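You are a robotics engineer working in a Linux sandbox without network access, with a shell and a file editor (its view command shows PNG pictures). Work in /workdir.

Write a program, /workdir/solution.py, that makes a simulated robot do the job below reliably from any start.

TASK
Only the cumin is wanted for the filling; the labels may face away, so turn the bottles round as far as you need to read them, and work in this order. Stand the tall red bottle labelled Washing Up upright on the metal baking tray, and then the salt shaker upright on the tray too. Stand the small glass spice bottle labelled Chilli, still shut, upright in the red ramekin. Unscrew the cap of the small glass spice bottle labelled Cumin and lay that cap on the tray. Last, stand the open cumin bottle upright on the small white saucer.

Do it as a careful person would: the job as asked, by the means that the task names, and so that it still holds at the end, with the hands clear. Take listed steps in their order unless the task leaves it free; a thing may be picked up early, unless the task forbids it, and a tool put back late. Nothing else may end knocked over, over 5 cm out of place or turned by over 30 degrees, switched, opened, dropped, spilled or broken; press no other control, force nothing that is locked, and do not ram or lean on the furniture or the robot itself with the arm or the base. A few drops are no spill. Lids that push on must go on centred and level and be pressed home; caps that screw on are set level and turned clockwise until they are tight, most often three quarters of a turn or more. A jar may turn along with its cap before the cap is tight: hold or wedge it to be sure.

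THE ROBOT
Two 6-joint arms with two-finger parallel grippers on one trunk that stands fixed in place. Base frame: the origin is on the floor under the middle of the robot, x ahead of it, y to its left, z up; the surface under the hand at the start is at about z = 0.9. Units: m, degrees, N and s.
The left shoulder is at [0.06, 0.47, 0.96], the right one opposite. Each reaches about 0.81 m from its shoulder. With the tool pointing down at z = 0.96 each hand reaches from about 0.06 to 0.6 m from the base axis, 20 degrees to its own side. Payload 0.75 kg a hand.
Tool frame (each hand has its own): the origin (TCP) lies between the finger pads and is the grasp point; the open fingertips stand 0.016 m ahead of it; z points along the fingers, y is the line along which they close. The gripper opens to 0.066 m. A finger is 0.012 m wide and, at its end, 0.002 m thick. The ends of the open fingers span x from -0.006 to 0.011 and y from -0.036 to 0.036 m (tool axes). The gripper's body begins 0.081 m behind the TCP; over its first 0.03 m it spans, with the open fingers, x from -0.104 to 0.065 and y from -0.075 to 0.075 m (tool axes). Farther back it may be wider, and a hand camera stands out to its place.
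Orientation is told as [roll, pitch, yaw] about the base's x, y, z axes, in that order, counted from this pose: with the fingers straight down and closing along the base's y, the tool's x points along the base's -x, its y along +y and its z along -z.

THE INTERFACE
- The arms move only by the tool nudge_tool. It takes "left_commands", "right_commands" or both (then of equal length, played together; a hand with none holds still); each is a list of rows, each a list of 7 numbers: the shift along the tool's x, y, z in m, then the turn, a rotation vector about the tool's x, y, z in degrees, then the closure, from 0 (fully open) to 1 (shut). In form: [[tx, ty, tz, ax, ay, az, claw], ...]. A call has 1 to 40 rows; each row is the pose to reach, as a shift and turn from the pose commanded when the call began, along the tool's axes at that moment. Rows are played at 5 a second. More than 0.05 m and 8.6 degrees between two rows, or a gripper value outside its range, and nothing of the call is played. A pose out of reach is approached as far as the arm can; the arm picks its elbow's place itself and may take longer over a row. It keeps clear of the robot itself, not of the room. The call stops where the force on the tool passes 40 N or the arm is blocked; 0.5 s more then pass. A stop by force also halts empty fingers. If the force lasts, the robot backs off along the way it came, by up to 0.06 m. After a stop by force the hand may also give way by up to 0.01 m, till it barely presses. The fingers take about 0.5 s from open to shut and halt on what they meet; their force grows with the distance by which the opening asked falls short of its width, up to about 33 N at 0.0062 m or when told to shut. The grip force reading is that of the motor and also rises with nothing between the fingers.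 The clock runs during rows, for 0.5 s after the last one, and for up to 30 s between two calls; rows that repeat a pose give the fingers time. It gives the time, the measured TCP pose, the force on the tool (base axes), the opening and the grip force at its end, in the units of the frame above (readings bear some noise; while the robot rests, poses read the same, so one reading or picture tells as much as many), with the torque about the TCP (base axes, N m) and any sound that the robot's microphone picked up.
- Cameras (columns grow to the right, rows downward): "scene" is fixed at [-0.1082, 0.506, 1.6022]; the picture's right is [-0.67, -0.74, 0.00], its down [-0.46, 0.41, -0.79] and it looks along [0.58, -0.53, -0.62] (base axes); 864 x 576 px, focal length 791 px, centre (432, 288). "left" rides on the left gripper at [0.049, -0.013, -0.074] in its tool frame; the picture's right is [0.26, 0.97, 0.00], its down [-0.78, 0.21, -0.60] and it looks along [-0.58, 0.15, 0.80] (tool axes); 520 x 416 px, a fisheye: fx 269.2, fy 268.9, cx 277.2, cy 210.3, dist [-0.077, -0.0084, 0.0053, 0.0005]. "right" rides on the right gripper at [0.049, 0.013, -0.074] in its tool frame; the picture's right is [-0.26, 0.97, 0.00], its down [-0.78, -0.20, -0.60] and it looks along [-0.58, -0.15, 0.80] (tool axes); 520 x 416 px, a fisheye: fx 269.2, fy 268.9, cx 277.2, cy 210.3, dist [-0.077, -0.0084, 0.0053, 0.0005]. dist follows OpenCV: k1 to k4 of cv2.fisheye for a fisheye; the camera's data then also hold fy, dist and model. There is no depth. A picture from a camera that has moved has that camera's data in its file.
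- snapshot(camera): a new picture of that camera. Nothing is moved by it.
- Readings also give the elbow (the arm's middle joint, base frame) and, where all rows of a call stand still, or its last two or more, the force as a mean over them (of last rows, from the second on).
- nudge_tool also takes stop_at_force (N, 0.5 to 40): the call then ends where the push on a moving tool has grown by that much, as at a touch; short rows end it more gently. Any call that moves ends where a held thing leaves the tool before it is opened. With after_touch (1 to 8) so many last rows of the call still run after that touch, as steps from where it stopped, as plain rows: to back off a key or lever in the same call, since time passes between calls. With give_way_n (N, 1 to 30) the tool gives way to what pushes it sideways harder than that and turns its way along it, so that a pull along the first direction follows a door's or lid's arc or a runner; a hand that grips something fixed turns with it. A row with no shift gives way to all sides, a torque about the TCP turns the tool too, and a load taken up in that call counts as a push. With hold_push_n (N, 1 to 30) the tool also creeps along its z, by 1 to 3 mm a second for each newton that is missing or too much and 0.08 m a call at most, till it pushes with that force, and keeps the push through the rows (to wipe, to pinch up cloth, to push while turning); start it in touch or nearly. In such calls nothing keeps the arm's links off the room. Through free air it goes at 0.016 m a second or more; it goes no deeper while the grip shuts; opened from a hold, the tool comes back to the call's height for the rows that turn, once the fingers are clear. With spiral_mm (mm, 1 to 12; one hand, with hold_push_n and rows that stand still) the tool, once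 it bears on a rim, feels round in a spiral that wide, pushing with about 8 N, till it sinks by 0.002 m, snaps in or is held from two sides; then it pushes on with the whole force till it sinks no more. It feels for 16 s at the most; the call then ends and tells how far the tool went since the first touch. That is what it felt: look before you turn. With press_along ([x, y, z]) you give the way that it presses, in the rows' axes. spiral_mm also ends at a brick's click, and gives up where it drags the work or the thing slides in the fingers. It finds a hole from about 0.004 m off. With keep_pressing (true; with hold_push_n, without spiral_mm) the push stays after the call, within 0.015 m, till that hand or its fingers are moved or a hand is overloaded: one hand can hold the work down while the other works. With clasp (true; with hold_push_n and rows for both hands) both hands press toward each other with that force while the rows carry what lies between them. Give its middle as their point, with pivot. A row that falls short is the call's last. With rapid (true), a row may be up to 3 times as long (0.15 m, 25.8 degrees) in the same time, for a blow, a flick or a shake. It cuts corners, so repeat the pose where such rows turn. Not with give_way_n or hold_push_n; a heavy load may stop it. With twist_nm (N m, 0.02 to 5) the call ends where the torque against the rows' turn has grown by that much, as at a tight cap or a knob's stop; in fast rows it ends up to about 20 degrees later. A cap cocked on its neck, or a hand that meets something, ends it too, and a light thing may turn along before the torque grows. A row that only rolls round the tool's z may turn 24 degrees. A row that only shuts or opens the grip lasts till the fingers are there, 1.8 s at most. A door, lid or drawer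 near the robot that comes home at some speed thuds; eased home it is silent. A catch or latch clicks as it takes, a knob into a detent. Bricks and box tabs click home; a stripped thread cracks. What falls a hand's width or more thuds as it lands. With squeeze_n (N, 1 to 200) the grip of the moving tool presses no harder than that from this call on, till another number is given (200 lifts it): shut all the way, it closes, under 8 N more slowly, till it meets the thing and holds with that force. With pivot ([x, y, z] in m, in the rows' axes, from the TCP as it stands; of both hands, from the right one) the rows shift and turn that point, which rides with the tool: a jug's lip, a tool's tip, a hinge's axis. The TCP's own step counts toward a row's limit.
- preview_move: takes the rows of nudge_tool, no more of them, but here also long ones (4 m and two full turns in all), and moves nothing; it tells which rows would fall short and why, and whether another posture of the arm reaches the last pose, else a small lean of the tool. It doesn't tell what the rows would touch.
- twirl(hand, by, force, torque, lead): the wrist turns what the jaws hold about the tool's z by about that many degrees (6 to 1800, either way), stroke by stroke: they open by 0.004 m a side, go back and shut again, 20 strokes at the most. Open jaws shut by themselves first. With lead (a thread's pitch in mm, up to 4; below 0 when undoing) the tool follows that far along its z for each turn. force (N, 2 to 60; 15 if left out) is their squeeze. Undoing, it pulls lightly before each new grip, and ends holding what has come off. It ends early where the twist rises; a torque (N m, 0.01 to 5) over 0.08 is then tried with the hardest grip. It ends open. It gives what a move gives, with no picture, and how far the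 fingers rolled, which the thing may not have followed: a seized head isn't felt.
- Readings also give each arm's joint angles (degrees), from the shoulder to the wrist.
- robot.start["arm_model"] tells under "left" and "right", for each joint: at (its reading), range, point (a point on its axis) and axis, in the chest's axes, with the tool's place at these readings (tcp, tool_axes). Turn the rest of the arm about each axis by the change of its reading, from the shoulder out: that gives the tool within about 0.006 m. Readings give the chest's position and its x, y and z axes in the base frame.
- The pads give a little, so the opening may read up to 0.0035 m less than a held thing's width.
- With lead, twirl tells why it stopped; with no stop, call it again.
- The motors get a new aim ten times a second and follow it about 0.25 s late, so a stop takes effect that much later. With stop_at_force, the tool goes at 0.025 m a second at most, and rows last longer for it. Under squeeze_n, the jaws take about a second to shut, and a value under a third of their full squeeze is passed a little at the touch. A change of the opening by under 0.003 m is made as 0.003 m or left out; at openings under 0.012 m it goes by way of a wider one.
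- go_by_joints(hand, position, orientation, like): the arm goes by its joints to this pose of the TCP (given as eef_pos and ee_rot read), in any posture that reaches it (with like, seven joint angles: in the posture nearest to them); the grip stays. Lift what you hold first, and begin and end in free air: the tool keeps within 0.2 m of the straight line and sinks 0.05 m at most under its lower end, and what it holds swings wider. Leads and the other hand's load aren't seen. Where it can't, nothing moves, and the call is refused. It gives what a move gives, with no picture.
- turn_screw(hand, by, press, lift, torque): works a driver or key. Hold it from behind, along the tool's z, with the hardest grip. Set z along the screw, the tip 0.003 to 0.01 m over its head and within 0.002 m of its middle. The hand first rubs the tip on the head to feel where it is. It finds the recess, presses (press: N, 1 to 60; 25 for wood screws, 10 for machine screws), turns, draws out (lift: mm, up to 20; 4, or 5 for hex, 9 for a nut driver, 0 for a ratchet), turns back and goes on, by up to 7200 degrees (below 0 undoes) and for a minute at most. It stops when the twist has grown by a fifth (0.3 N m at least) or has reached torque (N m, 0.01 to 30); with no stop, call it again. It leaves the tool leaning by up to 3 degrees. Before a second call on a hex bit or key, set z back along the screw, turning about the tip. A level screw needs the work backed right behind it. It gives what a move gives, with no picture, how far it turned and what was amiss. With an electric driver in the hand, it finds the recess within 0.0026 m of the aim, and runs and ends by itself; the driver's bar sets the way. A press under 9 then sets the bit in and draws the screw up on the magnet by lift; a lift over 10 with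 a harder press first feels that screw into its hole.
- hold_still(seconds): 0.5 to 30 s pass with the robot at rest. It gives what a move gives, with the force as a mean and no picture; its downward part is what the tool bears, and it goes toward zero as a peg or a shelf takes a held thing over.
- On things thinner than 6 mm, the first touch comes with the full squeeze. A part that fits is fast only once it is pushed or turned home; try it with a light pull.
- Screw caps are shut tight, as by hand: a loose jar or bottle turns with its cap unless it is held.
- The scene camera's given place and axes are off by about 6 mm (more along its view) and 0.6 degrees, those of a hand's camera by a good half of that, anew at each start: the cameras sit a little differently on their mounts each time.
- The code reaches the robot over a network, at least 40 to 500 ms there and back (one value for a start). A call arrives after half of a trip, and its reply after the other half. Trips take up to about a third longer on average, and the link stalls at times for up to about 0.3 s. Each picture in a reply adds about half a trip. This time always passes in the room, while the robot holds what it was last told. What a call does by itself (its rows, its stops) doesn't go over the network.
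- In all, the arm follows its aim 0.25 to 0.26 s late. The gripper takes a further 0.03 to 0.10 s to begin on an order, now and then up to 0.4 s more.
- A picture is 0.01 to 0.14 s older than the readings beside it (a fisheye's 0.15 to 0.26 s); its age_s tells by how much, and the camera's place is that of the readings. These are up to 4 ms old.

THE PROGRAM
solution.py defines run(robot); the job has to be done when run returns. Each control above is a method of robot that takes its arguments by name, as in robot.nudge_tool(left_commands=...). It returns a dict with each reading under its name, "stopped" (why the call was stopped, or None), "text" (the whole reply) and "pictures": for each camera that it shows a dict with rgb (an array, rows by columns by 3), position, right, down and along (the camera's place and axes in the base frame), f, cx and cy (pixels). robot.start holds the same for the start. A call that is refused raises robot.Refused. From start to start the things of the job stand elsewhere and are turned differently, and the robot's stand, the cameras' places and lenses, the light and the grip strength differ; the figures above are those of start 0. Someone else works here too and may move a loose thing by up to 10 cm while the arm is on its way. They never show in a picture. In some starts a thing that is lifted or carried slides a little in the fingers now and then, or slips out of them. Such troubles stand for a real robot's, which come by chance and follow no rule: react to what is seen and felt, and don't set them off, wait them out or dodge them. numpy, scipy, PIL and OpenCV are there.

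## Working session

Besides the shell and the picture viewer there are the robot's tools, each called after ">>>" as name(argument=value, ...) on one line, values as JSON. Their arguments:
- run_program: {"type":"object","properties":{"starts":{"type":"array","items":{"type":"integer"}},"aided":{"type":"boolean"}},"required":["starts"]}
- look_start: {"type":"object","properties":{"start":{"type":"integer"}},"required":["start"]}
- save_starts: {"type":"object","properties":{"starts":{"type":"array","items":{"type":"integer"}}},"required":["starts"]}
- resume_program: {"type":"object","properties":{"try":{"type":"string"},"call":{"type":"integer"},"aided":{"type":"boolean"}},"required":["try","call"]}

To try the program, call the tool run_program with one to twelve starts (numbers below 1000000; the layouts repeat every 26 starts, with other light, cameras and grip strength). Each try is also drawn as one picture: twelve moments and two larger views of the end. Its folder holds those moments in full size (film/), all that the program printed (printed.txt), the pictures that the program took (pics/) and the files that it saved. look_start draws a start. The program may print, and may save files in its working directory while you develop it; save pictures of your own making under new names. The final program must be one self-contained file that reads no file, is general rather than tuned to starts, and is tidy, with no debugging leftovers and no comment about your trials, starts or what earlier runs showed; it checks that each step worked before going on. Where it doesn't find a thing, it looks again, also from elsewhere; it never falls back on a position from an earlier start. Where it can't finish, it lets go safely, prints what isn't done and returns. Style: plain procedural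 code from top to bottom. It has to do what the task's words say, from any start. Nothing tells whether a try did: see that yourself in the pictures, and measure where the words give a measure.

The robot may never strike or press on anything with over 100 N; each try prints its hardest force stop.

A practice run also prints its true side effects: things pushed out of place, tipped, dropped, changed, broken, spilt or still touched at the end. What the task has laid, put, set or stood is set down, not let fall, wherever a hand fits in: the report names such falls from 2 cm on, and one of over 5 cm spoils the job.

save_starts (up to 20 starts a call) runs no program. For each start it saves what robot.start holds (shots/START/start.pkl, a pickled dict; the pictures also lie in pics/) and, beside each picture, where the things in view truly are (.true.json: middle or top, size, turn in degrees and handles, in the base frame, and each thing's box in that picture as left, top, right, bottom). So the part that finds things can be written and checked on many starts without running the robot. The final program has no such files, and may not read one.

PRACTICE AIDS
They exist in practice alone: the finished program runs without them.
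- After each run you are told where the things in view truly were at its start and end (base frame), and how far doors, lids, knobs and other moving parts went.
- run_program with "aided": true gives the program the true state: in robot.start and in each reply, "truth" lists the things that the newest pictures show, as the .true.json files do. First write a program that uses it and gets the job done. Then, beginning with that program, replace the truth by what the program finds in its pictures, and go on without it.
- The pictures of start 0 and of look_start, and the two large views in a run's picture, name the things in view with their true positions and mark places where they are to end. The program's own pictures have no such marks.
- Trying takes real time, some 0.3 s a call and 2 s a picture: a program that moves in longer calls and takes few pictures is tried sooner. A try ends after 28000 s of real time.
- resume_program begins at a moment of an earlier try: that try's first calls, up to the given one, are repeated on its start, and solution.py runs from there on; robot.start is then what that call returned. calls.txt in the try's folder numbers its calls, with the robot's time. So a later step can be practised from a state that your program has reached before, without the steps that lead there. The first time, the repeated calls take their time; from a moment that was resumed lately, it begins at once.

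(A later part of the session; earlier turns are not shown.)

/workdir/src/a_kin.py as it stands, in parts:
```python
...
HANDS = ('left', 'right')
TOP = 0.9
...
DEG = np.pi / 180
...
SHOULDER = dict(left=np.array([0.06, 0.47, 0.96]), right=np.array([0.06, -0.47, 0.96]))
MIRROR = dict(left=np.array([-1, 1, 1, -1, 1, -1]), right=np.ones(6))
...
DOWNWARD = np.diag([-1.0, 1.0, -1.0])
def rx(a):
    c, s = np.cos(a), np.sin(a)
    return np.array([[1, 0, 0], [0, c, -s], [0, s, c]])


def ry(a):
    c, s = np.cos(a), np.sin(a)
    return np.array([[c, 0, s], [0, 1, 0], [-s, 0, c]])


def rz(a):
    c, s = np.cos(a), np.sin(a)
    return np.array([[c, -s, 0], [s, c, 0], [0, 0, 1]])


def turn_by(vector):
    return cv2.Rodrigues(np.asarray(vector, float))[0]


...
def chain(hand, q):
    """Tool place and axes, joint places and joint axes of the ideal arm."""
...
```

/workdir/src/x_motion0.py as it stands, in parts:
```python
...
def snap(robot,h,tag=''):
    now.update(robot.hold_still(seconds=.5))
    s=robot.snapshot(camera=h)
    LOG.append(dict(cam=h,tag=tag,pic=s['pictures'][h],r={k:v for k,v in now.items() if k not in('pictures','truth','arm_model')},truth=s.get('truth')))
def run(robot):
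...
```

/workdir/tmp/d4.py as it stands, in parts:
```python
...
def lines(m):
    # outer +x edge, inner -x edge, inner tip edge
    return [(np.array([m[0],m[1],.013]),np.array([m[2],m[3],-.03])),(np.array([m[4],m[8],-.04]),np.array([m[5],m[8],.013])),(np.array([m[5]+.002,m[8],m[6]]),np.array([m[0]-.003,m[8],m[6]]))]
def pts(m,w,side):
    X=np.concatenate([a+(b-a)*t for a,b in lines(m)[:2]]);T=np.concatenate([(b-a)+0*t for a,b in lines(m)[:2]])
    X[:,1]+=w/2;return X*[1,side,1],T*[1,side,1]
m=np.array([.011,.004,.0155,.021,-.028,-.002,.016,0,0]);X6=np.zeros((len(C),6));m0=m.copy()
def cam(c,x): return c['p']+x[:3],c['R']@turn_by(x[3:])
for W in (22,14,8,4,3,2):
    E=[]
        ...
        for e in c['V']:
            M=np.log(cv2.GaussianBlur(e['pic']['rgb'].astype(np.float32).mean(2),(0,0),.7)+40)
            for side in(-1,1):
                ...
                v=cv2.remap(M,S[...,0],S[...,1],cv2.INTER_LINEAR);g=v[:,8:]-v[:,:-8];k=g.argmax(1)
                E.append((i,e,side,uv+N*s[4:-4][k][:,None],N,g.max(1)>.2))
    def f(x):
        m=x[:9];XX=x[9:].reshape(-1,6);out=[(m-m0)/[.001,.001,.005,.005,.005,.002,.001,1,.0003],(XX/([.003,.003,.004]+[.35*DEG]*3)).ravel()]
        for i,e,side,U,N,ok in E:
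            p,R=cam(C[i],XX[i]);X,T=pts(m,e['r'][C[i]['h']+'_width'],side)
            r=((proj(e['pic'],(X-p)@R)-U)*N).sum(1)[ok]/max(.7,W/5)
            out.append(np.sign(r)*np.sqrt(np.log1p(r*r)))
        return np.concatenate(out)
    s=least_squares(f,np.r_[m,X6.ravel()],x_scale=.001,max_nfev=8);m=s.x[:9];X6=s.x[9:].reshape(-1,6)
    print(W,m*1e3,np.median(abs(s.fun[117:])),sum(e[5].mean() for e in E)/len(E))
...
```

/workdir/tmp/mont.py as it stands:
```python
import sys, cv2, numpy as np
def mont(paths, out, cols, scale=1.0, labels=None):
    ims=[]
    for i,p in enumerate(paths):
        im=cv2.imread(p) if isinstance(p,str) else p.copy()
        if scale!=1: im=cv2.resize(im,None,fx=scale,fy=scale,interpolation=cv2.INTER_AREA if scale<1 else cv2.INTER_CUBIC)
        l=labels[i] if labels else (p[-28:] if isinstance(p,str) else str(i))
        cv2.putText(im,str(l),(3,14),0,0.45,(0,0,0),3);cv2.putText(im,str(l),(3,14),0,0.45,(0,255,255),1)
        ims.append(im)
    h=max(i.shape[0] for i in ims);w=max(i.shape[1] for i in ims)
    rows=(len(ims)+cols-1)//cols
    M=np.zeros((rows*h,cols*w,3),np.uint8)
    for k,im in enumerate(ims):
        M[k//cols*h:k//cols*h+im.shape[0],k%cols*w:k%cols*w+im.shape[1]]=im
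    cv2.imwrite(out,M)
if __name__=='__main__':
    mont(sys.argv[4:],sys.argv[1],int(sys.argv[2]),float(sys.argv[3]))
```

View /workdir/tmp/a.png

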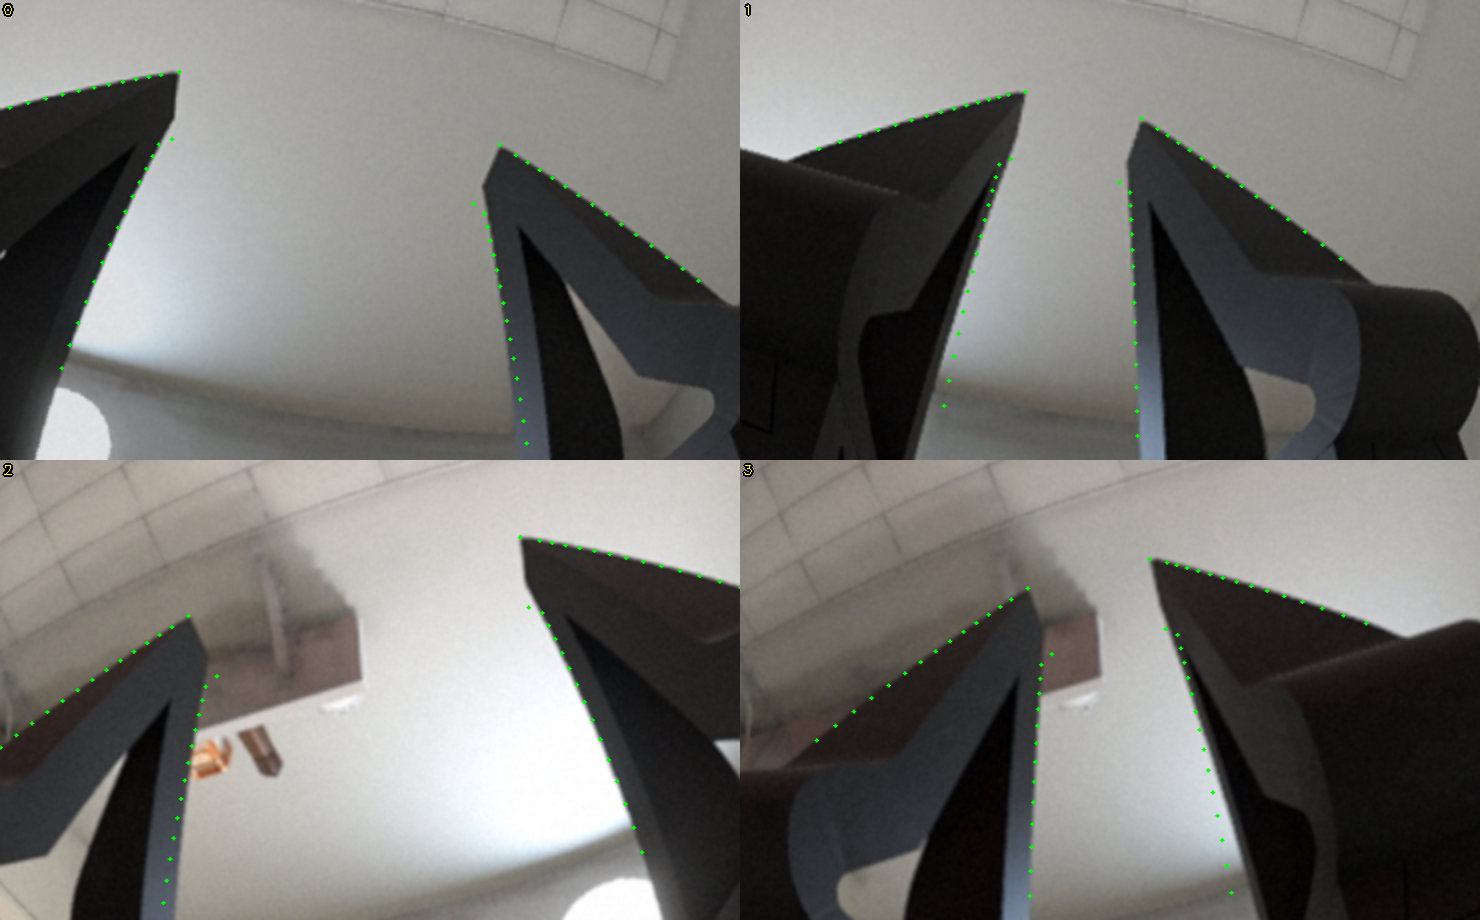

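```bash
cd /workdir; python - <<'E'
s=open('tmp/d4.py').read()
s=s.replace("(np.array([m[4],m[8],-.04]),np.array([m[5],m[8],.013])),(np.array([m[5]+.002,m[8],m[6]]),np.array([m[0]-.003,m[8],m[6]]))]","(np.array([m[4],m[7],-.04]),np.array([m[5],m[8],.013])),(np.array([.001,m[6],.016]),np.array([.008,m[6],.016]))]")
s=s.replace("lines(m)[:2]","lines(m)[:3]").replace("m=np.array([.011,.004,.0155,.021,-.028,-.002,.016,0,0])","m=np.array([.0105,.003,.018,.0215,-.026,-.002,0,.003,0])").replace("[.001,.001,.005,.005,.005,.002,.001,1,.0003]","[.002,.002,.005,.005,.01,.004,.001,.01,.001]")
s=s.replace("for W in (22,14,8,4,3,2)","for W in (22,14,8,4,3,2,2)").replace("g.max(1)>.2))","(g.max(1)>.2)&((np.arange(42)<28)|(W<5))))").replace("max_nfev=8","max_nfev=14")
open('tmp/d4.py','w').write(s)
E
python tmp/d4.py
```

```text
left [ 49.42 -12.88 -73.51] [0.48 0.55 0.89] [-31.18 -23.97  72.45]
right [ 47.97  12.94 -74.07] [0.19 0.53 0.5 ] [-25.68 -33.38 100.8 ]
22 [  8.05   4.59  16.29  24.23 -17.94  -3.97   0.     6.57   1.32] 0.21835972520338476 0.623346560846561
14 [  7.81   5.21  16.32  24.14 -12.99  -6.22   0.     5.79   1.93] 0.26512608100561724 0.6646825396825394
8 [  8.22   4.13  16.67  23.23 -11.54  -6.53  -0.     5.37   1.49] 0.2994135224059935 0.6646825396825394
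4 [ 8.54  2.81 16.81 22.43 -9.96 -5.53  0.12  4.69  0.66] 0.29907634723968995 0.946759259259259
3 [ 8.7   2.79 17.03 22.3  -9.58 -5.02  0.1   4.6   0.6 ] 0.33412795108811416 0.9222883597883593
2 [ 8.72  2.77 17.05 22.25 -9.44 -5.02  0.1   4.56  0.62] 0.33499355326763014 0.901455026455026
2 [ 8.71  2.78 17.05 22.25 -9.43 -5.01  0.1   4.55  0.62] 0.33917804315899003 0.9007936507936505
s/007_start0 left [ 0.19  3.12 -4.33] [-0.14  0.88  0.38]
s/007_start0 right [ 1.06 -0.3  -1.26] [ 0.12 -0.13 -0.03]
s/007_start4 left [ 0.48  0.41 -5.32] [-0.02 -0.01  0.18]
s/007_start4 right [ 1.14 -1.57 -1.65] [-0.26 -0.24 -0.34]
s/008_start1 left [-1.66  0.66  1.26] [ 0.18  0.39 -0.06]
s/008_start1 right [-0.28 -3.23  7.92] [ 0.01 -0.2  -0.06]
/008_start11 left [ 0.37 -0.22 -5.48] [ 0.33 -0.04  0.08]
/008_start11 right [-0.11 -0.75  5.13] [-0.24 -0.19  0.21]
/008_start14 left [-6.02 -0.93  1.56] [-0.02 -0.01 -0.09]
/008_start14 right [ 0.87  1.24 -0.67] [-0.33  0.13 -0.12]
/008_start17 left [-8.86 -0.29  3.98] [0.22 0.46 0.19]
/008_start17 right [-1.11  0.87 -3.25] [-0.11  0.21  0.08]
s/008_start2 left [ 9.29 -1.45 -6.15] [-0.1   0.21  0.33]
s/008_start2 right [ 9.64  5.25 -1.69] [-0.05  0.31 -0.09]
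s/008_start5 left [-2.32  1.13  6.51] [ 0.12  0.54 -0.03]
s/008_start5 right [2.41 0.5  6.25] [ 0.15  0.5  -0.09]
s/008_start7 left [-0.79  1.41  0.96] [-0.16  0.3   0.27]
s/008_start7 right [0.34 1.38 3.83] [-0.38  0.51 -0.39]
```

View /workdir/tmp/a.png

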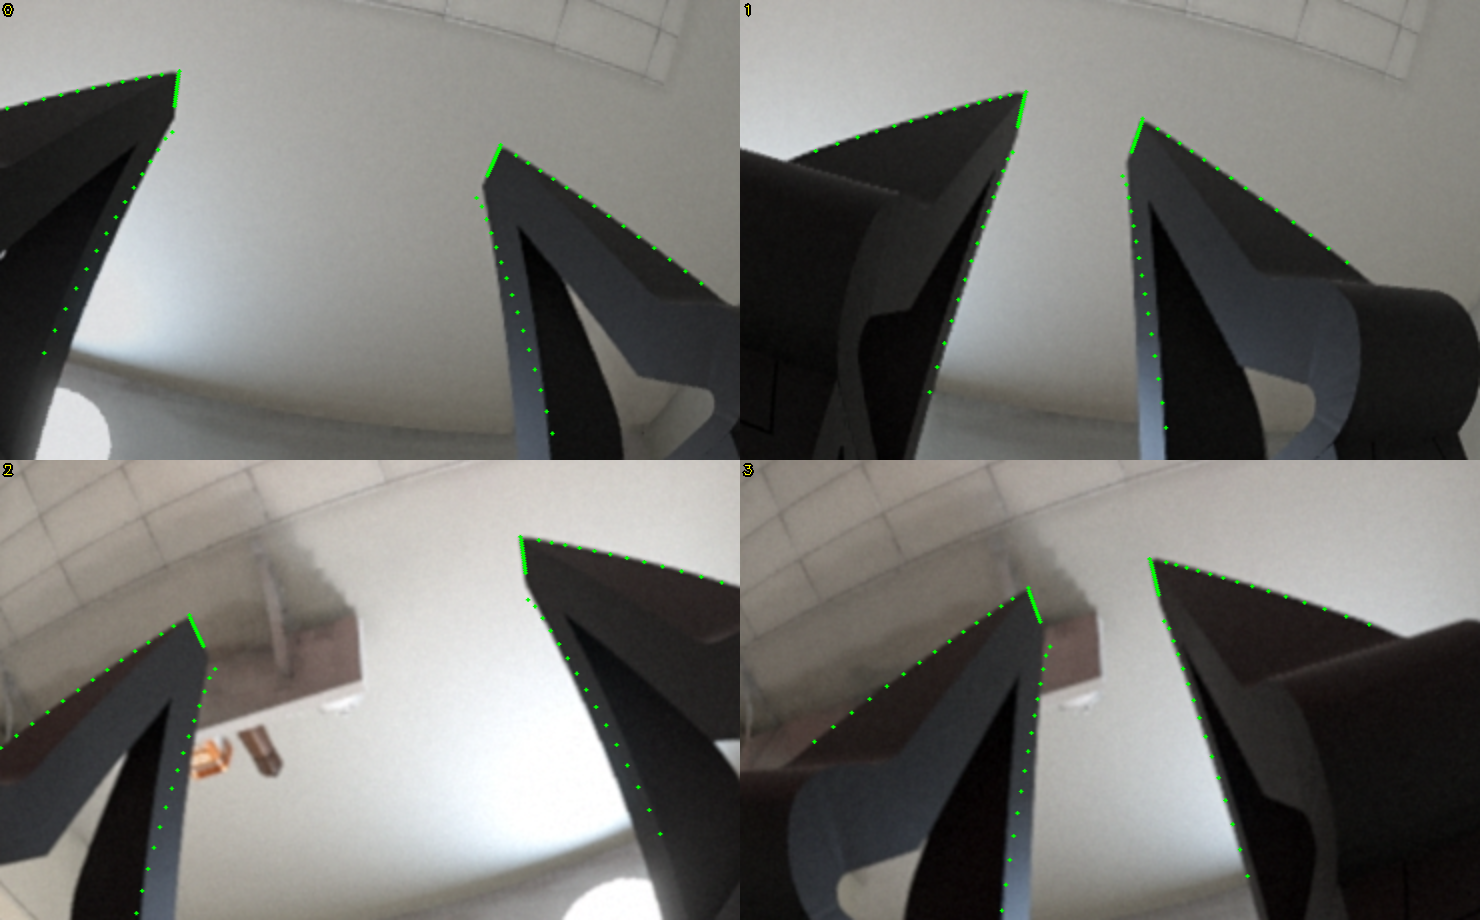

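```bash
cd /workdir; python - <<'E'
s=open('tmp/d4.py').read()
s=s.replace("M=np.log(cv2.GaussianBlur(e['pic']['rgb'].astype(np.float32).mean(2),(0,0),.7)+40)","I=e['pic']['rgb'][...,0].astype(np.float32);M=cv2.GaussianBlur(np.clip(I/np.median(I[40:130,180:400]),.35,.75),(0,0),.7)")
s=s.replace("g.max(1)>.2","g.max(1)>.15").replace("-.026,-.002,0,.003,0]","-.028,-.002,0,.00,0]").replace("[.002,.002,.005,.005,.01,.004,.001,.01,.001]","[.002,.002,.005,.005,.003,.002,.001,.002,.001]").replace("for W in (22,","for W in (30,22,")
open('tmp/d4.py','w').write(s)
E
python tmp/d4.py
```

```text
left [ 49.42 -12.88 -73.51] [0.48 0.55 0.89] [-31.18 -23.97  72.45]
right [ 47.97  12.94 -74.07] [0.19 0.53 0.5 ] [-25.68 -33.38 100.8 ]
30 [  8.61   2.99  17.06  22.17 -21.68  -3.55   0.     6.09   0.48] 0.06604580265063961 0.5555555555555557
22 [  8.42   2.97  16.98  21.96 -21.83  -3.38  -0.     5.75   0.56] 0.06573215386870669 0.585648148148148
14 [  8.4    2.93  16.99  21.92 -22.05  -3.21   0.     5.72   0.53] 0.0788978248419135 0.585648148148148
8 [  8.42   2.86  17.01  21.82 -22.14  -3.01  -0.     5.64   0.47] 0.12210985543178923 0.5661375661375662
4 [  8.45   2.82  16.98  21.93 -22.16  -3.06   0.12   5.63   0.46] 0.21996261573416742 0.8293650793650788
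3 [  8.46   2.81  17.02  21.89 -22.08  -3.08   0.12   5.6    0.47] 0.3136012731887198 0.8280423280423274
2 [  8.49   2.77  17.    21.95 -22.1   -3.08   0.12   5.61   0.47] 0.322077419431512 0.8296957671957664
2 [  8.47   2.8   17.01  21.92 -22.08  -3.08   0.12   5.6    0.47] 0.3237022003501201 0.8293650793650786
s/007_start0 left [ 0.11  3.8  -4.47] [-0.13  0.53  0.38]
s/007_start0 right [ 0.97 -0.82 -1.59] [ 0.1   0.17 -0.13]
s/007_start4 left [ 0.37  0.42 -5.65] [-0.04 -0.03  0.17]
s/007_start4 right [ 0.99 -1.95 -2.03] [-0.23 -0.04 -0.39]
s/008_start1 left [-1.67  1.17  1.14] [ 0.11  0.08 -0.06]
s/008_start1 right [-0.41 -3.67  7.55] [ 0.08  0.04 -0.09]
/008_start11 left [ 0.28 -0.28 -5.47] [ 0.23 -0.03  0.12]
/008_start11 right [-0.35 -0.79  5.02] [-0.18 -0.17  0.24]
/008_start14 left [-6.15 -1.15  1.42] [-0.11  0.09 -0.06]
/008_start14 right [ 0.73  1.29 -0.99] [-0.32  0.1  -0.13]
/008_start17 left [-8.94  0.34  3.74] [0.29 0.11 0.17]
/008_start17 right [-1.31  0.84 -3.6 ] [-0.03  0.19  0.08]
s/008_start2 left [ 9.04 -1.66 -6.19] [-0.16  0.3   0.35]
s/008_start2 right [ 9.11  5.31 -1.84] [ 0.15  0.25 -0.07]
s/008_start5 left [-2.47  1.57  6.36] [ 0.15  0.29 -0.04]
s/008_start5 right [2.1  0.73 5.97] [ 0.21  0.36 -0.07]
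s/008_start7 left [-0.96  2.11  0.69] [-0.07 -0.07  0.27]
s/008_start7 right [0.03 1.69 3.77] [-0.38  0.35 -0.39]
```

View /workdir/tmp/a.png

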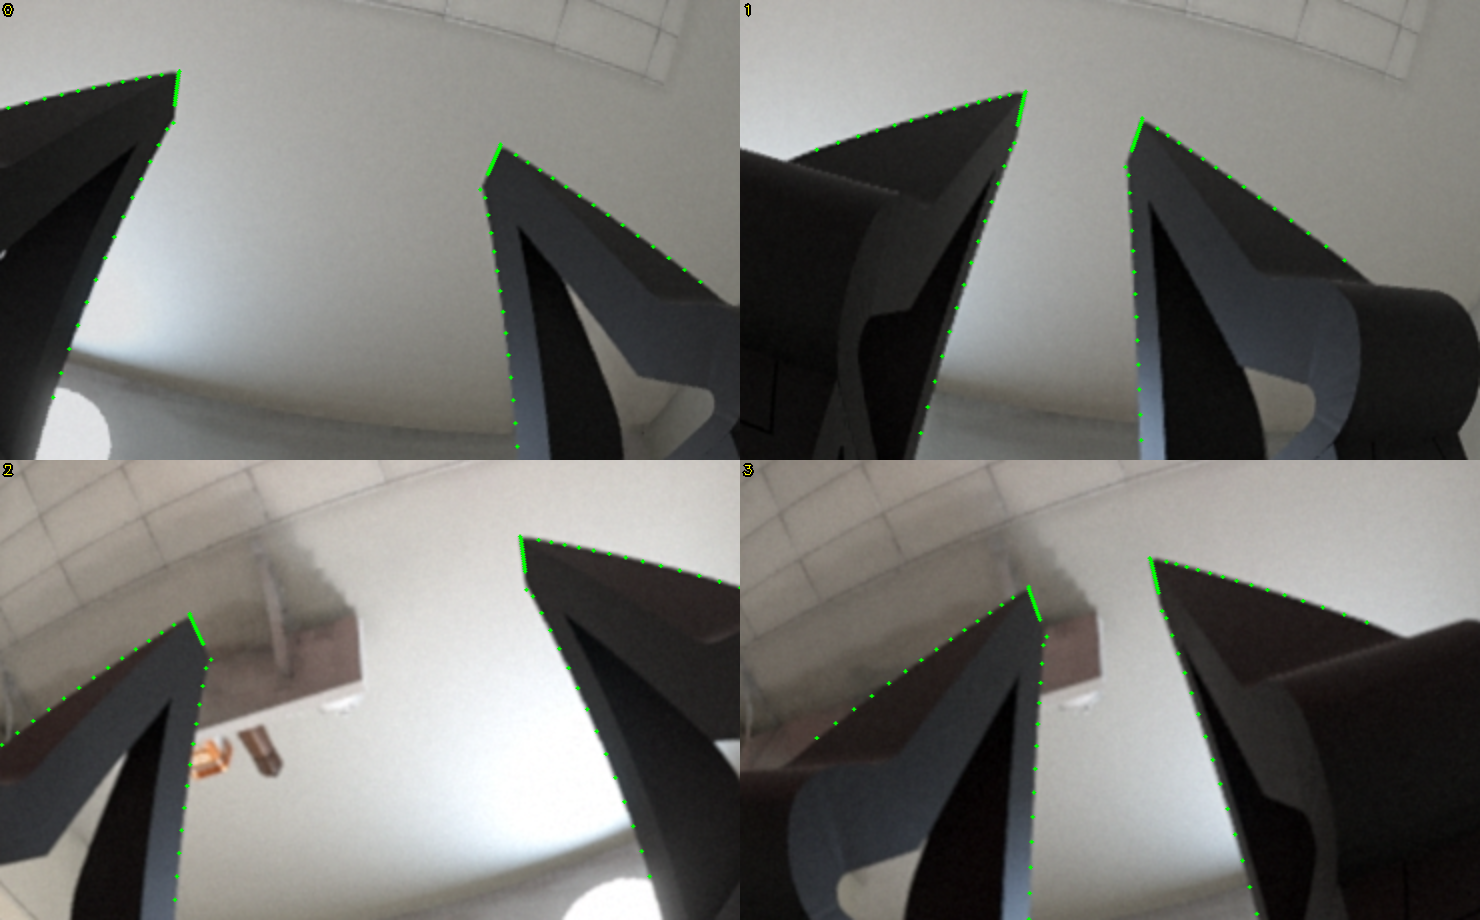

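```bash
cd /workdir; cat > src/b_world.py <<'E'


# ---------------------------------------------------------------- the things and what is known of them

def rings(*profile):
    """Point cloud of level rings, each given as (height, radius) or (height, half length, half width)."""
    a = np.linspace(0, 2 * np.pi, 40, endpoint=False)
    return np.concatenate([np.c_[ring[1] * np.cos(a), ring[-1] * np.sin(a), np.full(40, ring[0])] for ring in profile])


def rounded_sheet(half_x, half_y, corner, *heights):
    a = (np.arange(40) + 0.5) * np.pi / 20
    x = np.sign(np.cos(a)) * (half_x - corner) + corner * np.cos(a)
    y = np.sign(np.sin(a)) * (half_y - corner) + corner * np.sin(a)
    return np.concatenate([np.c_[x, y, np.full(40, z)] for z in heights])


JAR = rings((0, 0.0215), (0.103, 0.0215))
TRAY = rounded_sheet(0.135, 0.195, 0.025, 0.015, 0.0175)
SAUCER = rings((0.018, 0.0745), (0.0195, 0.0745))
RAMEKIN = rings((0.002, 0.041), (0.038, 0.043), (0.04, 0.0445), (0.045, 0.0445))
# parts: convex pieces that stand out in one colour; body: all of the thing; rivals: things of a like colour
KINDS = dict(
    cumin=dict(parts=[('yellow', rings((0.085, 0.0195), (0.102, 0.0195), (0.103, 0.0185)))], body=JAR, rivals=[]),
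    saucer=dict(parts=[('white', SAUCER)], body=SAUCER, rivals=[]),
    bottle=dict(parts=[('white', rings((0.195, 0.0135), (0.211, 0.0135), (0.224, 0.007))),
                       ('red', rings((0.13, 0.028), (0.16, 0.025), (0.193, 0.014)))],
                body=rings((0, 0.04), (0.14, 0.04), (0.225, 0.012)), rivals=[]),
    ramekin=dict(parts=[('red', RAMEKIN)], body=RAMEKIN, rivals=['bottle', 'chilli']),
    chilli=dict(parts=[('red', rings((0.058, 0.02), (0.102, 0.0195), (0.103, 0.0185)))], body=JAR,
                rivals=['bottle', 'ramekin']),
    tray=dict(parts=[('white', TRAY)], body=TRAY, rivals=['bottle', 'chilli', 'cumin', 'salt', 'ramekin']),
    salt=dict(parts=[('white', rings((0.004, 0.019), (0.08, 0.0155), (0.087, 0.008)))],
              body=rings((0, 0.021), (0.088, 0.017)), rivals=['bottle', 'chilli', 'cumin', 'saucer', 'ramekin']),
)
WORK_AREA = np.array([[0.25, -0.33], [0.86, 0.56]])

# One Kalman filter holds, for each arm, the errors of its joints (6), of its base's place (3) and tilt (2) and of
# its camera's place (3) and turn (3), and for each thing its x, y and yaw.
ARM_SLOTS = {hand: np.arange(17) + 17 * i for i, hand in enumerate(HANDS)}
THING_SLOTS = {name: np.arange(3) + 34 + 3 * i for i, name in enumerate(KINDS)}
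ARM_SPREAD = np.r_[np.array([1, 0.6, 0.6, 2, 1.5, 3.5]) * DEG, [0.005] * 3, [0.3 * DEG] * 2, [0.005] * 3, [0.4 * DEG] * 3]
ARM_DRIFT = np.r_[np.array([0.05, 0.08, 0.08, 0.15, 0.15, 0.1]) * DEG, [0.0004] * 3, np.zeros(8)]

belief, things, arms, now = {}, {}, {}, {}


def read_joints(hand):
    return np.array(now[hand + '_joint angles'])[[0, 1, 3, 4, 5, 6]] * DEG * MIRROR[hand]


def read_pose(hand):
    R = Rot.from_euler('xyz', now[hand + '_ee_rot'], degrees=True).as_matrix() @ DOWNWARD
    return np.array(now[hand + '_eef_pos']), R


def begin(start):
    now.update(start)
    belief['x'] = np.zeros(34 + 3 * len(KINDS))
    belief['P'] = np.diag(np.r_[ARM_SPREAD, ARM_SPREAD, np.ones(3 * len(KINDS))] ** 2)
    for name in KINDS:
        things[name] = dict(known=False, floor=TOP, held=None, seen=-1.0)
    for hand in HANDS:
        p, R = read_pose(hand)
        picture = start['pictures'][hand]
        axes = Rot.from_matrix(np.c_[picture['right'], picture['down'], picture['along']]).as_matrix()
        arms[hand] = dict(mount=(R.T @ (picture['position'] - p), R.T @ axes), gain=np.ones(3),
                          looked=read_joints(hand), aim=(p, R), play=np.zeros(6), claw=0.0)


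def true_pose(hand, q, x=None):
    error = (belief['x'] if x is None else x)[ARM_SLOTS[hand]]
    p, R = chain(hand, q + error[:6])[:2]
    tilt = rx(error[9]) @ ry(error[10])
    return SHOULDER[hand] + error[6:9] + tilt @ (p - SHOULDER[hand]), tilt @ R


def camera_mount(hand, x):
    p, R = arms[hand]['mount']
    error = x[ARM_SLOTS[hand]]
    return p + error[11:14], R @ turn_by(error[14:])


def camera_pose(hand, q, x):
    p, R = true_pose(hand, q, x)
    offset, axes = camera_mount(hand, x)
    return p + R @ offset, R @ axes


def pose_of(name):
    return belief['x'][THING_SLOTS[name]]


def foot_of(name):
    return np.r_[pose_of(name)[:2], things[name]['floor']]


def placed(name, cloud, pose):
    return cloud @ rz(pose[2]).T + [pose[0], pose[1], things[name]['floor']]


def assume(name, pose, spread):
    """Forget where a thing was and take it to be about at this pose."""
    slots = THING_SLOTS[name]
    belief['x'][slots] = pose
    belief['P'][slots, :] = belief['P'][:, slots] = 0
    belief['P'][slots, slots] = [spread**2, spread**2, 0.3]
    things[name]['known'] = True


def filtered(misfit, slots, noise):
    """The belief after a measurement that says misfit(x) = 0, and how surprising that is."""
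    prior, P = belief['x'], belief['P']
    x = prior.copy()
    for _ in range(3):
        r = misfit(x)
        J = np.zeros((len(r), len(x)))
        for k in slots:
            J[:, k] = (misfit(x + 1e-5 * (np.arange(len(x)) == k)) - r) / 1e-5
        weight = np.linalg.inv(J @ P @ J.T + noise)
        pull = J.T @ weight @ (J @ (x - prior) - r)
        x = prior + P @ pull
    P_new = P - P @ J.T @ weight @ J @ P
    return dict(x=x, P=(P_new + P_new.T) / 2), pull @ P @ pull
E
cat > src/c_see.py <<'E'


# ---------------------------------------------------------------- seeing

# Tool axes; y counts outward from half the opening.
FINGER_BLADE = np.array([[0.01, 0, 0.016], [-0.003, 0, 0.016], [0.01, 0.003, 0.016], [0.018, 0.023, -0.032],
                         [0.018, 0.005, -0.032], [-0.028, 0.006, -0.052], [-0.028, 0.028, -0.052]])
FINGER_ROOT = np.array([[x, y, z] for x, z in ((0.018, -0.032), (0.028, -0.048), (0.026, -0.06), (-0.03, -0.06))
                        for y in (0.005, 0.03)])
FINGER_EDGES = np.array([[[0.0085, 0.0028, 0.013], [0.017, 0.0219, -0.03]],
                         [[-0.0221, 0.0056, -0.04], [-0.0031, 0.0005, 0.013]],
                         [[0.001, 0.0001, 0.016], [0.008, 0.0001, 0.016]]])
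COLOUR_LEVELS = dict(red=(20, 55), yellow=(40, 80), white=(45, 85))


def unit(v):
    return v / (np.linalg.norm(v, axis=-1, keepdims=True) + 1e-12)


def pixels(lens, camera, points):
    X = (points - camera[0]) @ camera[1]
    r = np.hypot(X[..., 0], X[..., 1]) + 1e-9
    a = np.minimum(np.arctan2(r, X[..., 2]), 1.45)
    k, s = lens['dist'], a * a
    scale = a * (1 + s * (k[0] + s * (k[1] + s * (k[2] + s * k[3])))) / r
    return np.stack([lens['cx'] + lens['f'] * X[..., 0] * scale, lens['cy'] + lens['fy'] * X[..., 1] * scale], -1)


def sample(image, uv):
    uv = uv.astype(np.float32)
    return cv2.remap(image, uv[..., 0], uv[..., 1], cv2.INTER_LINEAR, borderValue=np.nan)


def outline(cloud, eye, count):
    """Evenly spaced points on the silhouette of a convex cloud, and the outward direction at each."""
    rays = unit(cloud - eye)
    along = unit(rays.mean(0))
    across = unit(np.cross(along, [0.3, 0.5, 0.1]))
    flat = rays @ np.c_[across, np.cross(along, across)] / np.maximum(rays @ along, 1e-3)[:, None]
    loop = cv2.convexHull(flat.astype(np.float32), returnPoints=False)[:, 0]
    length = np.cumsum(np.linalg.norm(rays[loop] - rays[np.roll(loop, 1)], axis=1))
    at = (np.arange(count) + np.array([[0.5], [0.3], [0.7]])) * length[-1] / count
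    points, before, after = np.stack([np.interp(at, length, c, period=length[-1]) for c in cloud[loop].T], -1)
    return points, unit(np.cross(after - before, points - eye))


def covered(view, camera, cloud, margin=2):
    """The pixels that a convex cloud covers."""
    mask = np.zeros(view['rgb'].shape[:2], np.uint8)
    corners = np.int32(np.round(pixels(view['lens'], camera, outline(cloud, camera[0], 80)[0])))
    cv2.fillPoly(mask, [corners], 1)
    cv2.polylines(mask, [corners], True, 1, 2 * margin)
    return mask > 0


def on_finger(points, width, side):
    return (points + [0, width / 2, 0]) * [1, side, 1]


def take_view(robot, hand):
    now.update(robot.hold_still(seconds=0.5))
    picture = robot.snapshot(camera=hand)['pictures'][hand]
    rgb = cv2.GaussianBlur(np.float32(picture['rgb'] * arms[hand]['gain']), (0, 0), 0.7)
    red, green, blue = cv2.split(rgb)
    view = dict(hand=hand, q=read_joints(hand), lens=picture, rgb=rgb, width=now[hand + '_width'],
                red=red - green - np.maximum(green - blue, 0),
                yellow=np.minimum(red, green) - blue - np.maximum(red - green - 25, 0),
                white=2 * rgb.min(2) - rgb.max(2))
    rows, columns = np.indices(red.shape)
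    view['blind'] = np.hypot(columns - picture['cx'], rows - picture['cy']) > 266
    for side in (-1, 1):
        for piece in (FINGER_BLADE, FINGER_ROOT):
            view['blind'] |= covered(view, camera_mount(hand, belief['x']), on_finger(piece, view['width'], side))
    return view


def edges_near(image, uv, normals, reach, least):
    """Along each normal, the place within reach where the image falls most steeply, and whether it does."""
    steps = np.arange(-reach - 2, reach + 2.01, 0.5)
    values = sample(image, uv[:, None] + normals[:, None] * steps[:, None])
    fall = np.nan_to_num(values[:, :-6] - values[:, 6:], nan=-1e3)
    steps = steps[3:-3]
    k = 1 + np.argmax((fall * np.exp(-0.5 * (steps / (reach + 1)) ** 2))[:, 1:-1], 1)
    a, b, c = (fall[np.arange(len(k)), k + i] for i in (-1, 0, 1))
    offset = steps[k] + 0.5 * np.clip(0.5 * (a - c) / np.minimum(a - 2 * b + c, -1e-6), -1, 1)
    return uv + normals * offset[:, None], (b > least) & (b >= np.maximum(a, c)) & (np.minimum(a, c) > 0)


def calibrate_camera(robot, hand):
    """With the bare wall behind the fingers: find the camera's colour cast and its place on the gripper."""
    view = take_view(robot, hand)
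    wall = np.median(view['rgb'][40:130, 180:400].reshape(-1, 3), 0)
    arms[hand]['gain'] = arms[hand]['gain'] * 190 / wall
    dark = cv2.GaussianBlur(-np.clip(view['rgb'][..., 0] / wall[0], 0.35, 0.7), (0, 0), 0.7)
    line = np.concatenate([np.linspace(a, b, count) for (a, b), count in zip(FINGER_EDGES, (14, 14, 4))])
    ahead = line + 0.01 * np.repeat(FINGER_EDGES[:, 1] - FINGER_EDGES[:, 0], (14, 14, 4), 0)
    points, ahead = (np.concatenate([on_finger(p, view['width'], s) for s in (-1, 1)]) for p in (line, ahead))
    sides, after = np.repeat([[-1], [1]], len(line), 0), belief
    for reach in (40, 25, 12, 5, 3):
        uv, onward = (pixels(view['lens'], camera_mount(hand, after['x']), p) for p in (points, ahead))
        normals = unit(onward - uv)[:, ::-1] * [1, -1] * sides
        found, ok = edges_near(dark, uv, normals, reach, 0.06)

        def misfit(x):
            return ((pixels(view['lens'], camera_mount(hand, x), points) - found) * normals).sum(1)[ok]

        after = filtered(misfit, ARM_SLOTS[hand][11:], np.diag(1.5 + misfit(after['x']) ** 2 / 4))[0]
    if (abs(misfit(after['x'])) < 1.5).sum() < 0.6 * len(points):
        return False
    belief.update(after)
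    return True


def contrast(name, view, camera, shades, pose, shifts):
    """How well the thing's outlines show if it stands at the pose plus each shift, and how much of them is in view."""
    steps = []
    for colour, cloud in KINDS[name]['parts']:
        points, outward = outline(placed(name, cloud, pose), camera[0], 48 if name == 'tray' else 24)
        outward *= np.maximum(0.003, 0.011 * np.linalg.norm(points - camera[0], axis=1))[:, None]
        inner, outer = (sample(shades[colour], pixels(view['lens'], camera, points + s * outward + shifts[:, None]))
                        for s in (-1, 1))
        steps.append(inner - outer)
    steps = np.concatenate(steps, 1)
    visible = np.isfinite(steps).mean(1)
    return np.nansum(steps, 1) / steps.shape[1] / np.maximum(visible, 0.6), visible


def best_pose(name, view, camera, shades, centres, half):
    side = np.arange(-half, half + 1e-6, 0.008 if name == 'tray' else 0.004)
    shifts = np.array([[x, y, 0] for x in side for y in side])
    best = (-1, None)
    for pose in centres:
        score = contrast(name, view, camera, shades, pose, shifts)[0]
        if score.max() > best[0]:
            best = (score.max(), pose + shifts[score.argmax()])
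    return best


def traced(name, view, camera, images, pose):
    """Edge pixels of a thing seen near a pose: its own points, where they show, and the outline's normals there."""
    shift = np.zeros(3)
    clouds = [(colour, placed(name, cloud, pose)) for colour, cloud in KINDS[name]['parts']]
    for reach in (7, 5, 3, 2):
        edges = []
        for colour, cloud in clouds:
            points, outward = outline(cloud, camera[0] - shift, 100 if name == 'tray' else 40)
            uv = pixels(view['lens'], camera, points + shift)
            normals = unit(pixels(view['lens'], camera, points + shift + 1e-3 * outward) - uv)
            found, ok = edges_near(images[colour], uv, normals, reach, 18)
            edges.append(np.c_[points, found, normals][ok])
        points, found, normals = np.split(np.concatenate(edges), [3, 5], 1)
        for _ in range(3):
            r, *moved = (((pixels(view['lens'], camera, points + shift + d) - found) * normals).sum(1)
                         for d in 1e-4 * np.eye(4, 3, -1))
            J = (np.array(moved) - r).T / 1e-4
            weight = 1 / (1 + (3 * r / reach) ** 2)
            shift -= np.linalg.solve(J.T * weight @ J + 2e4 * np.eye(3), J.T * weight @ r + 2e4 * shift)
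    ok = abs(r) < 1.5
    return (points[ok] - [pose[0], pose[1], things[name]['floor']]) @ rz(pose[2]), found[ok], normals[ok]


def locate(name, view):
    """Look for one thing in a picture and take what it shows into the belief."""
    hand, thing = view['hand'], things[name]
    camera = camera_pose(hand, view['q'], belief['x'])
    blind = view['blind'].copy()
    for other, mask in view['masks'].items():
        nearer = thing['known'] and KINDS[other]['body'][:, 2].max() > 0.03 and (
            np.linalg.norm((foot_of(other) - camera[0])[:2]) < np.linalg.norm((foot_of(name) - camera[0])[:2]))
        if other != name and (nearer or other in KINDS[name]['rivals']):
            blind |= mask
    images = {colour: np.where(blind, np.float32('nan'), view[colour]) for colour, _ in KINDS[name]['parts']}
    shades = {c: np.clip((images[c] - COLOUR_LEVELS[c][0]) / float(np.ptp(COLOUR_LEVELS[c])), 0, 1) for c in images}
    score, pose, visible = -1, None, 1
    if thing['known']:
        visible = contrast(name, view, camera, shades, pose_of(name), np.zeros((1, 3)))[1][0]
        score, pose = best_pose(name, view, camera, shades, [pose_of(name)], 0.032)
    near = score
    if score < 0.45 and visible > 0.7:
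        yaws = np.arange(-24, 25, 4) * DEG if name == 'tray' else [0]
        inset = np.array([0.15, 0.2]) if name == 'tray' else np.zeros(2)
        xs, ys = (np.arange(a + 0.025, b, 0.05) for a, b in zip(WORK_AREA[0] + inset, WORK_AREA[1] - inset / 2))
        score, pose = best_pose(name, view, camera, shades, [np.array([x, y, a]) for x in xs for y in ys for a in yaws], 0.024)
    DBG(name, view, near, visible, score, pose)
    if score < 0.45:
        return
    own, found, normals = traced(name, view, camera, images, pose)
    if len(own) < 14:
        return
    per_mm = 0.27 / np.linalg.norm(placed(name, own, pose).mean(0) - camera[0])
    noise = 0.7 * np.eye(len(own)) + (0.15 + 0.1 * per_mm**2) * (normals @ normals.T + 2)

    def misfit(x):
        points = placed(name, own, x[THING_SLOTS[name]])
        return ((pixels(view['lens'], camera_pose(hand, view['q'], x), points) - found) * normals).sum(1)

    if name != 'tray':
        pose[2] = 0
    slots = np.r_[ARM_SLOTS[hand], THING_SLOTS[name][:3 if name == 'tray' else 2]]
    after, surprise = filtered(misfit, slots, noise) if thing['known'] else (None, np.inf)
    DBG2(name, view, surprise, len(own))
    if surprise > 30:
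        assume(name, pose, 0.1)
        after = filtered(misfit, slots, noise)[0]
    belief.update(after)
    thing['seen'] = now['time']
    view['masks'][name] = covered(view, camera_pose(hand, view['q'], belief['x']), placed(name, KINDS[name]['body'], pose_of(name)))


def look(robot, hand):
    view = take_view(robot, hand)
    slots = ARM_SLOTS[hand]
    belief['P'][slots, slots] += ARM_DRIFT**2 * min(1, 0.1 + np.linalg.norm(view['q'] - arms[hand]['looked']) / 0.5)
    arms[hand]['looked'] = view['q']
    camera = camera_pose(hand, view['q'], belief['x'])
    view['masks'] = {name: covered(view, camera, placed(name, KINDS[name]['body'], pose_of(name)))
                     for name in KINDS if things[name]['known']}
    for name in KINDS:
        if not things[name]['held']:
            locate(name, view)
    return view
E
cat > tmp/off.py <<'E'
import sys,glob,pickle,time; sys.path.insert(0,'/workdir/tmp')
from mont import mont
exec(''.join(open('/workdir/src/'+f).read() for f in('a_kin.py','b_world.py','c_see.py')))
np.set_printoptions(suppress=True,linewidth=200,precision=1)
class Fake:
    def hold_still(s,**k): return s.e['r']
    def snapshot(s,camera): return dict(pictures={camera:s.e['pic']})
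NAME={'washing-up liquid':'bottle','baking tray':'tray','salt shaker':'salt','ramekin':'ramekin','saucer':'saucer'}
L={}
def DBG(name,view,near,vis,score,pose): L[name]='%s %.2f/%.1f'%(name[:3],near,vis)+(' G%.2f'%score if score!=near else '')
def DBG2(name,view,s,n): L[name]+=' s%.0f'%s
def draw(view):
    im=cv2.resize(np.uint8(np.clip(view['rgb'],0,255))[...,::-1],None,fx=1.5,fy=1.5);im[cv2.resize(np.uint8(view['blind']),None,fx=1.5,fy=1.5)>0,0]+=50
    cam=camera_pose(view['hand'],view['q'],belief['x'])
    for n in KINDS:
        if things[n]['known']:
            for c,cl in KINDS[n]['parts']:
                cv2.polylines(im,[np.int32((pixels(view['lens'],cam,outline(placed(n,cl,pose_of(n)),cam[0],60)[0])*1.5+.25)*16)],True,(0,255,0) if things[n]['seen']==now['time'] else (255,0,255),1,cv2.LINE_AA,4)
    return im[:420]
if __name__=='__main__':
  OUT=[]
  for f in sys.argv[2:]:
    D=pickle.load(open(f+'/log.pkl','rb'));R=Fake();begin(D['start']);ims=[];t0=time.time()
    for e in D['log']:
        R.e=e
        if e['tag']=='wall':
            if e['r'][e['cam']+'_width']>.06:
                if not calibrate_camera(R,e['cam']): print('calib failed')
            continue
        L.clear();v=look(R,e['cam']);ims.append(draw(v))
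        OUT.append(dict(f=f,rgb=v['rgb'].clip(0,255).astype(np.uint8),lens={k:x for k,x in v['lens'].items() if k!='rgb'},cam=camera_pose(v['hand'],v['q'],belief['x']),poses={n:pose_of(n) for n in KINDS},truth=D['truth']))
        if sys.argv[1]=='v': print(e['cam'][0],' | '.join(L.values()))
    T={NAME[t['name']]:t['centre'][:2] for t in D['truth'] if t['name'] in NAME}
    J=[t['centre'][:2] for t in D['truth'] if t['name']=='spice jar']
    for n in('cumin','chilli'): T[n]=min(J,key=lambda j:np.linalg.norm(j-pose_of(n)[:2]))
    A=np.array([T[n] for n in KINDS]);B=np.array([pose_of(n)[:2] for n in KINDS]);d=np.median(B-A,0)
    print(f,'%.0fs'%(time.time()-t0),d*1e3,' '.join('%s%s'%(n[:3],(b-a-d)*1e3) for n,a,b in zip(KINDS,A,B)))
    for h in HANDS:
        x=belief['x'][ARM_SLOTS[h]];print('  ',h,x[:6]/DEG,x[6:9]*1e3,x[9:11]/DEG,x[11:14]*1e3,x[14:]/DEG)
  mont(ims[:9],'/workdir/tmp/a.png',3,.85)
  pickle.dump(OUT,open('/workdir/tmp/views.pkl','wb'))
E
python tmp/off.py v runs/008_start2
```

```text
l cum -1.00/1.0 G1.00 sinf | sau -1.00/1.0 G0.92 sinf | bot -1.00/1.0 G0.45 sinf | ram -1.00/1.0 G0.50 | chi -1.00/1.0 G0.92 sinf | tra -1.00/1.0 G0.86 sinf | sal -1.00/1.0 G0.65 sinf
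l cum 1.00/0.6 s1 | sau 1.00/0.9 s0 | bot 0.47/1.0 s4 | ram -1.00/1.0 G0.42 | chi 0.91/1.0 s0 | tra 0.97/0.6 s0 | sal 0.92/0.8 s1
l cum 0.94/1.0 s0 | sau 1.00/1.0 s0 | bot 0.19/0.0 | ram -1.00/1.0 G0.51 sinf | chi 0.96/1.0 s1 | tra 0.99/0.8 s1 | sal 0.75/1.0 s1
l cum 0.61/0.4 s2 | sau 0.87/1.0 s0 | bot 0.00/0.0 | ram 0.49/1.0 s0 | chi 0.00/0.0 | tra 1.00/1.0 s0 | sal 0.00/0.0
l cum 1.00/1.0 s0 | sau 0.92/0.5 s0 | bot 0.40/0.9 G0.43 | ram 0.36/0.8 G0.55 | chi 0.00/0.0 | tra 0.83/0.6 s1 | sal 0.37/0.2
r cum 1.00/1.0 s0 | sau 0.98/1.0 s1 | bot 0.00/0.0 | ram 0.50/1.0 s0 | chi 0.74/1.0 s3 | tra 0.78/0.8 s1 | sal 0.50/0.2
r cum 1.00/1.0 s0 | sau 1.00/0.7 s0 | bot 0.42/0.9 G0.41 | ram 0.55/1.0 s0 | chi 0.80/1.0 s1 | tra 0.76/0.8 s1 | sal 0.98/1.0 s1
r cum 1.00/1.0 s1 | sau 1.00/0.6 s0 | bot 0.17/0.2 | ram 0.50/1.0 s1 | chi 0.79/1.0 s1 | tra 0.97/0.7 s1 | sal 0.90/0.8 s0
r cum 0.97/0.9 s0 | sau 0.00/0.0 | bot 0.00/0.0 | ram 0.49/1.0 s1 | chi 0.00/0.0 | tra 0.79/0.9 s3 | sal 0.00/0.0
r cum 0.99/1.0 s1 | sau 0.00/0.0 | bot 0.10/0.1 | ram 0.35/0.5 | chi 0.00/0.0 | tra 0.76/0.8 s2 | sal 0.85/0.8 s1
r cum 1.00/1.0 s0 | sau 1.00/0.6 s0 | bot 0.24/0.1 | ram 0.58/1.0 s0 | chi 0.75/1.0 s2 | tra 0.78/0.6 s0 | sal 0.74/0.8 s0
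runs/008_start2 4s [-1.5  3.7] cum[0. 0.] sau[2.4 0.5] bot[-2.1 -0.9] ram[0.9 0.9] chi[ 0.5 -0.6] tra[-0.3  1.4] sal[-0.  -0.3]
   left [-0.6 -0.2 -0.2  3.3  0.8  0.5] [-2.7 -1.9 -1.4] [0.3 0. ] [ 9.8 -1.6 -4.4] [-0.2  0.1  0.2]
   right [ 0.5  0.  -0.2 -0.9  0.7  2.5] [ 2.8  1.4 -0.9] [0.  0.2] [ 8.4  4.6 -1.5] [-0.1  0.5 -0.1]
```

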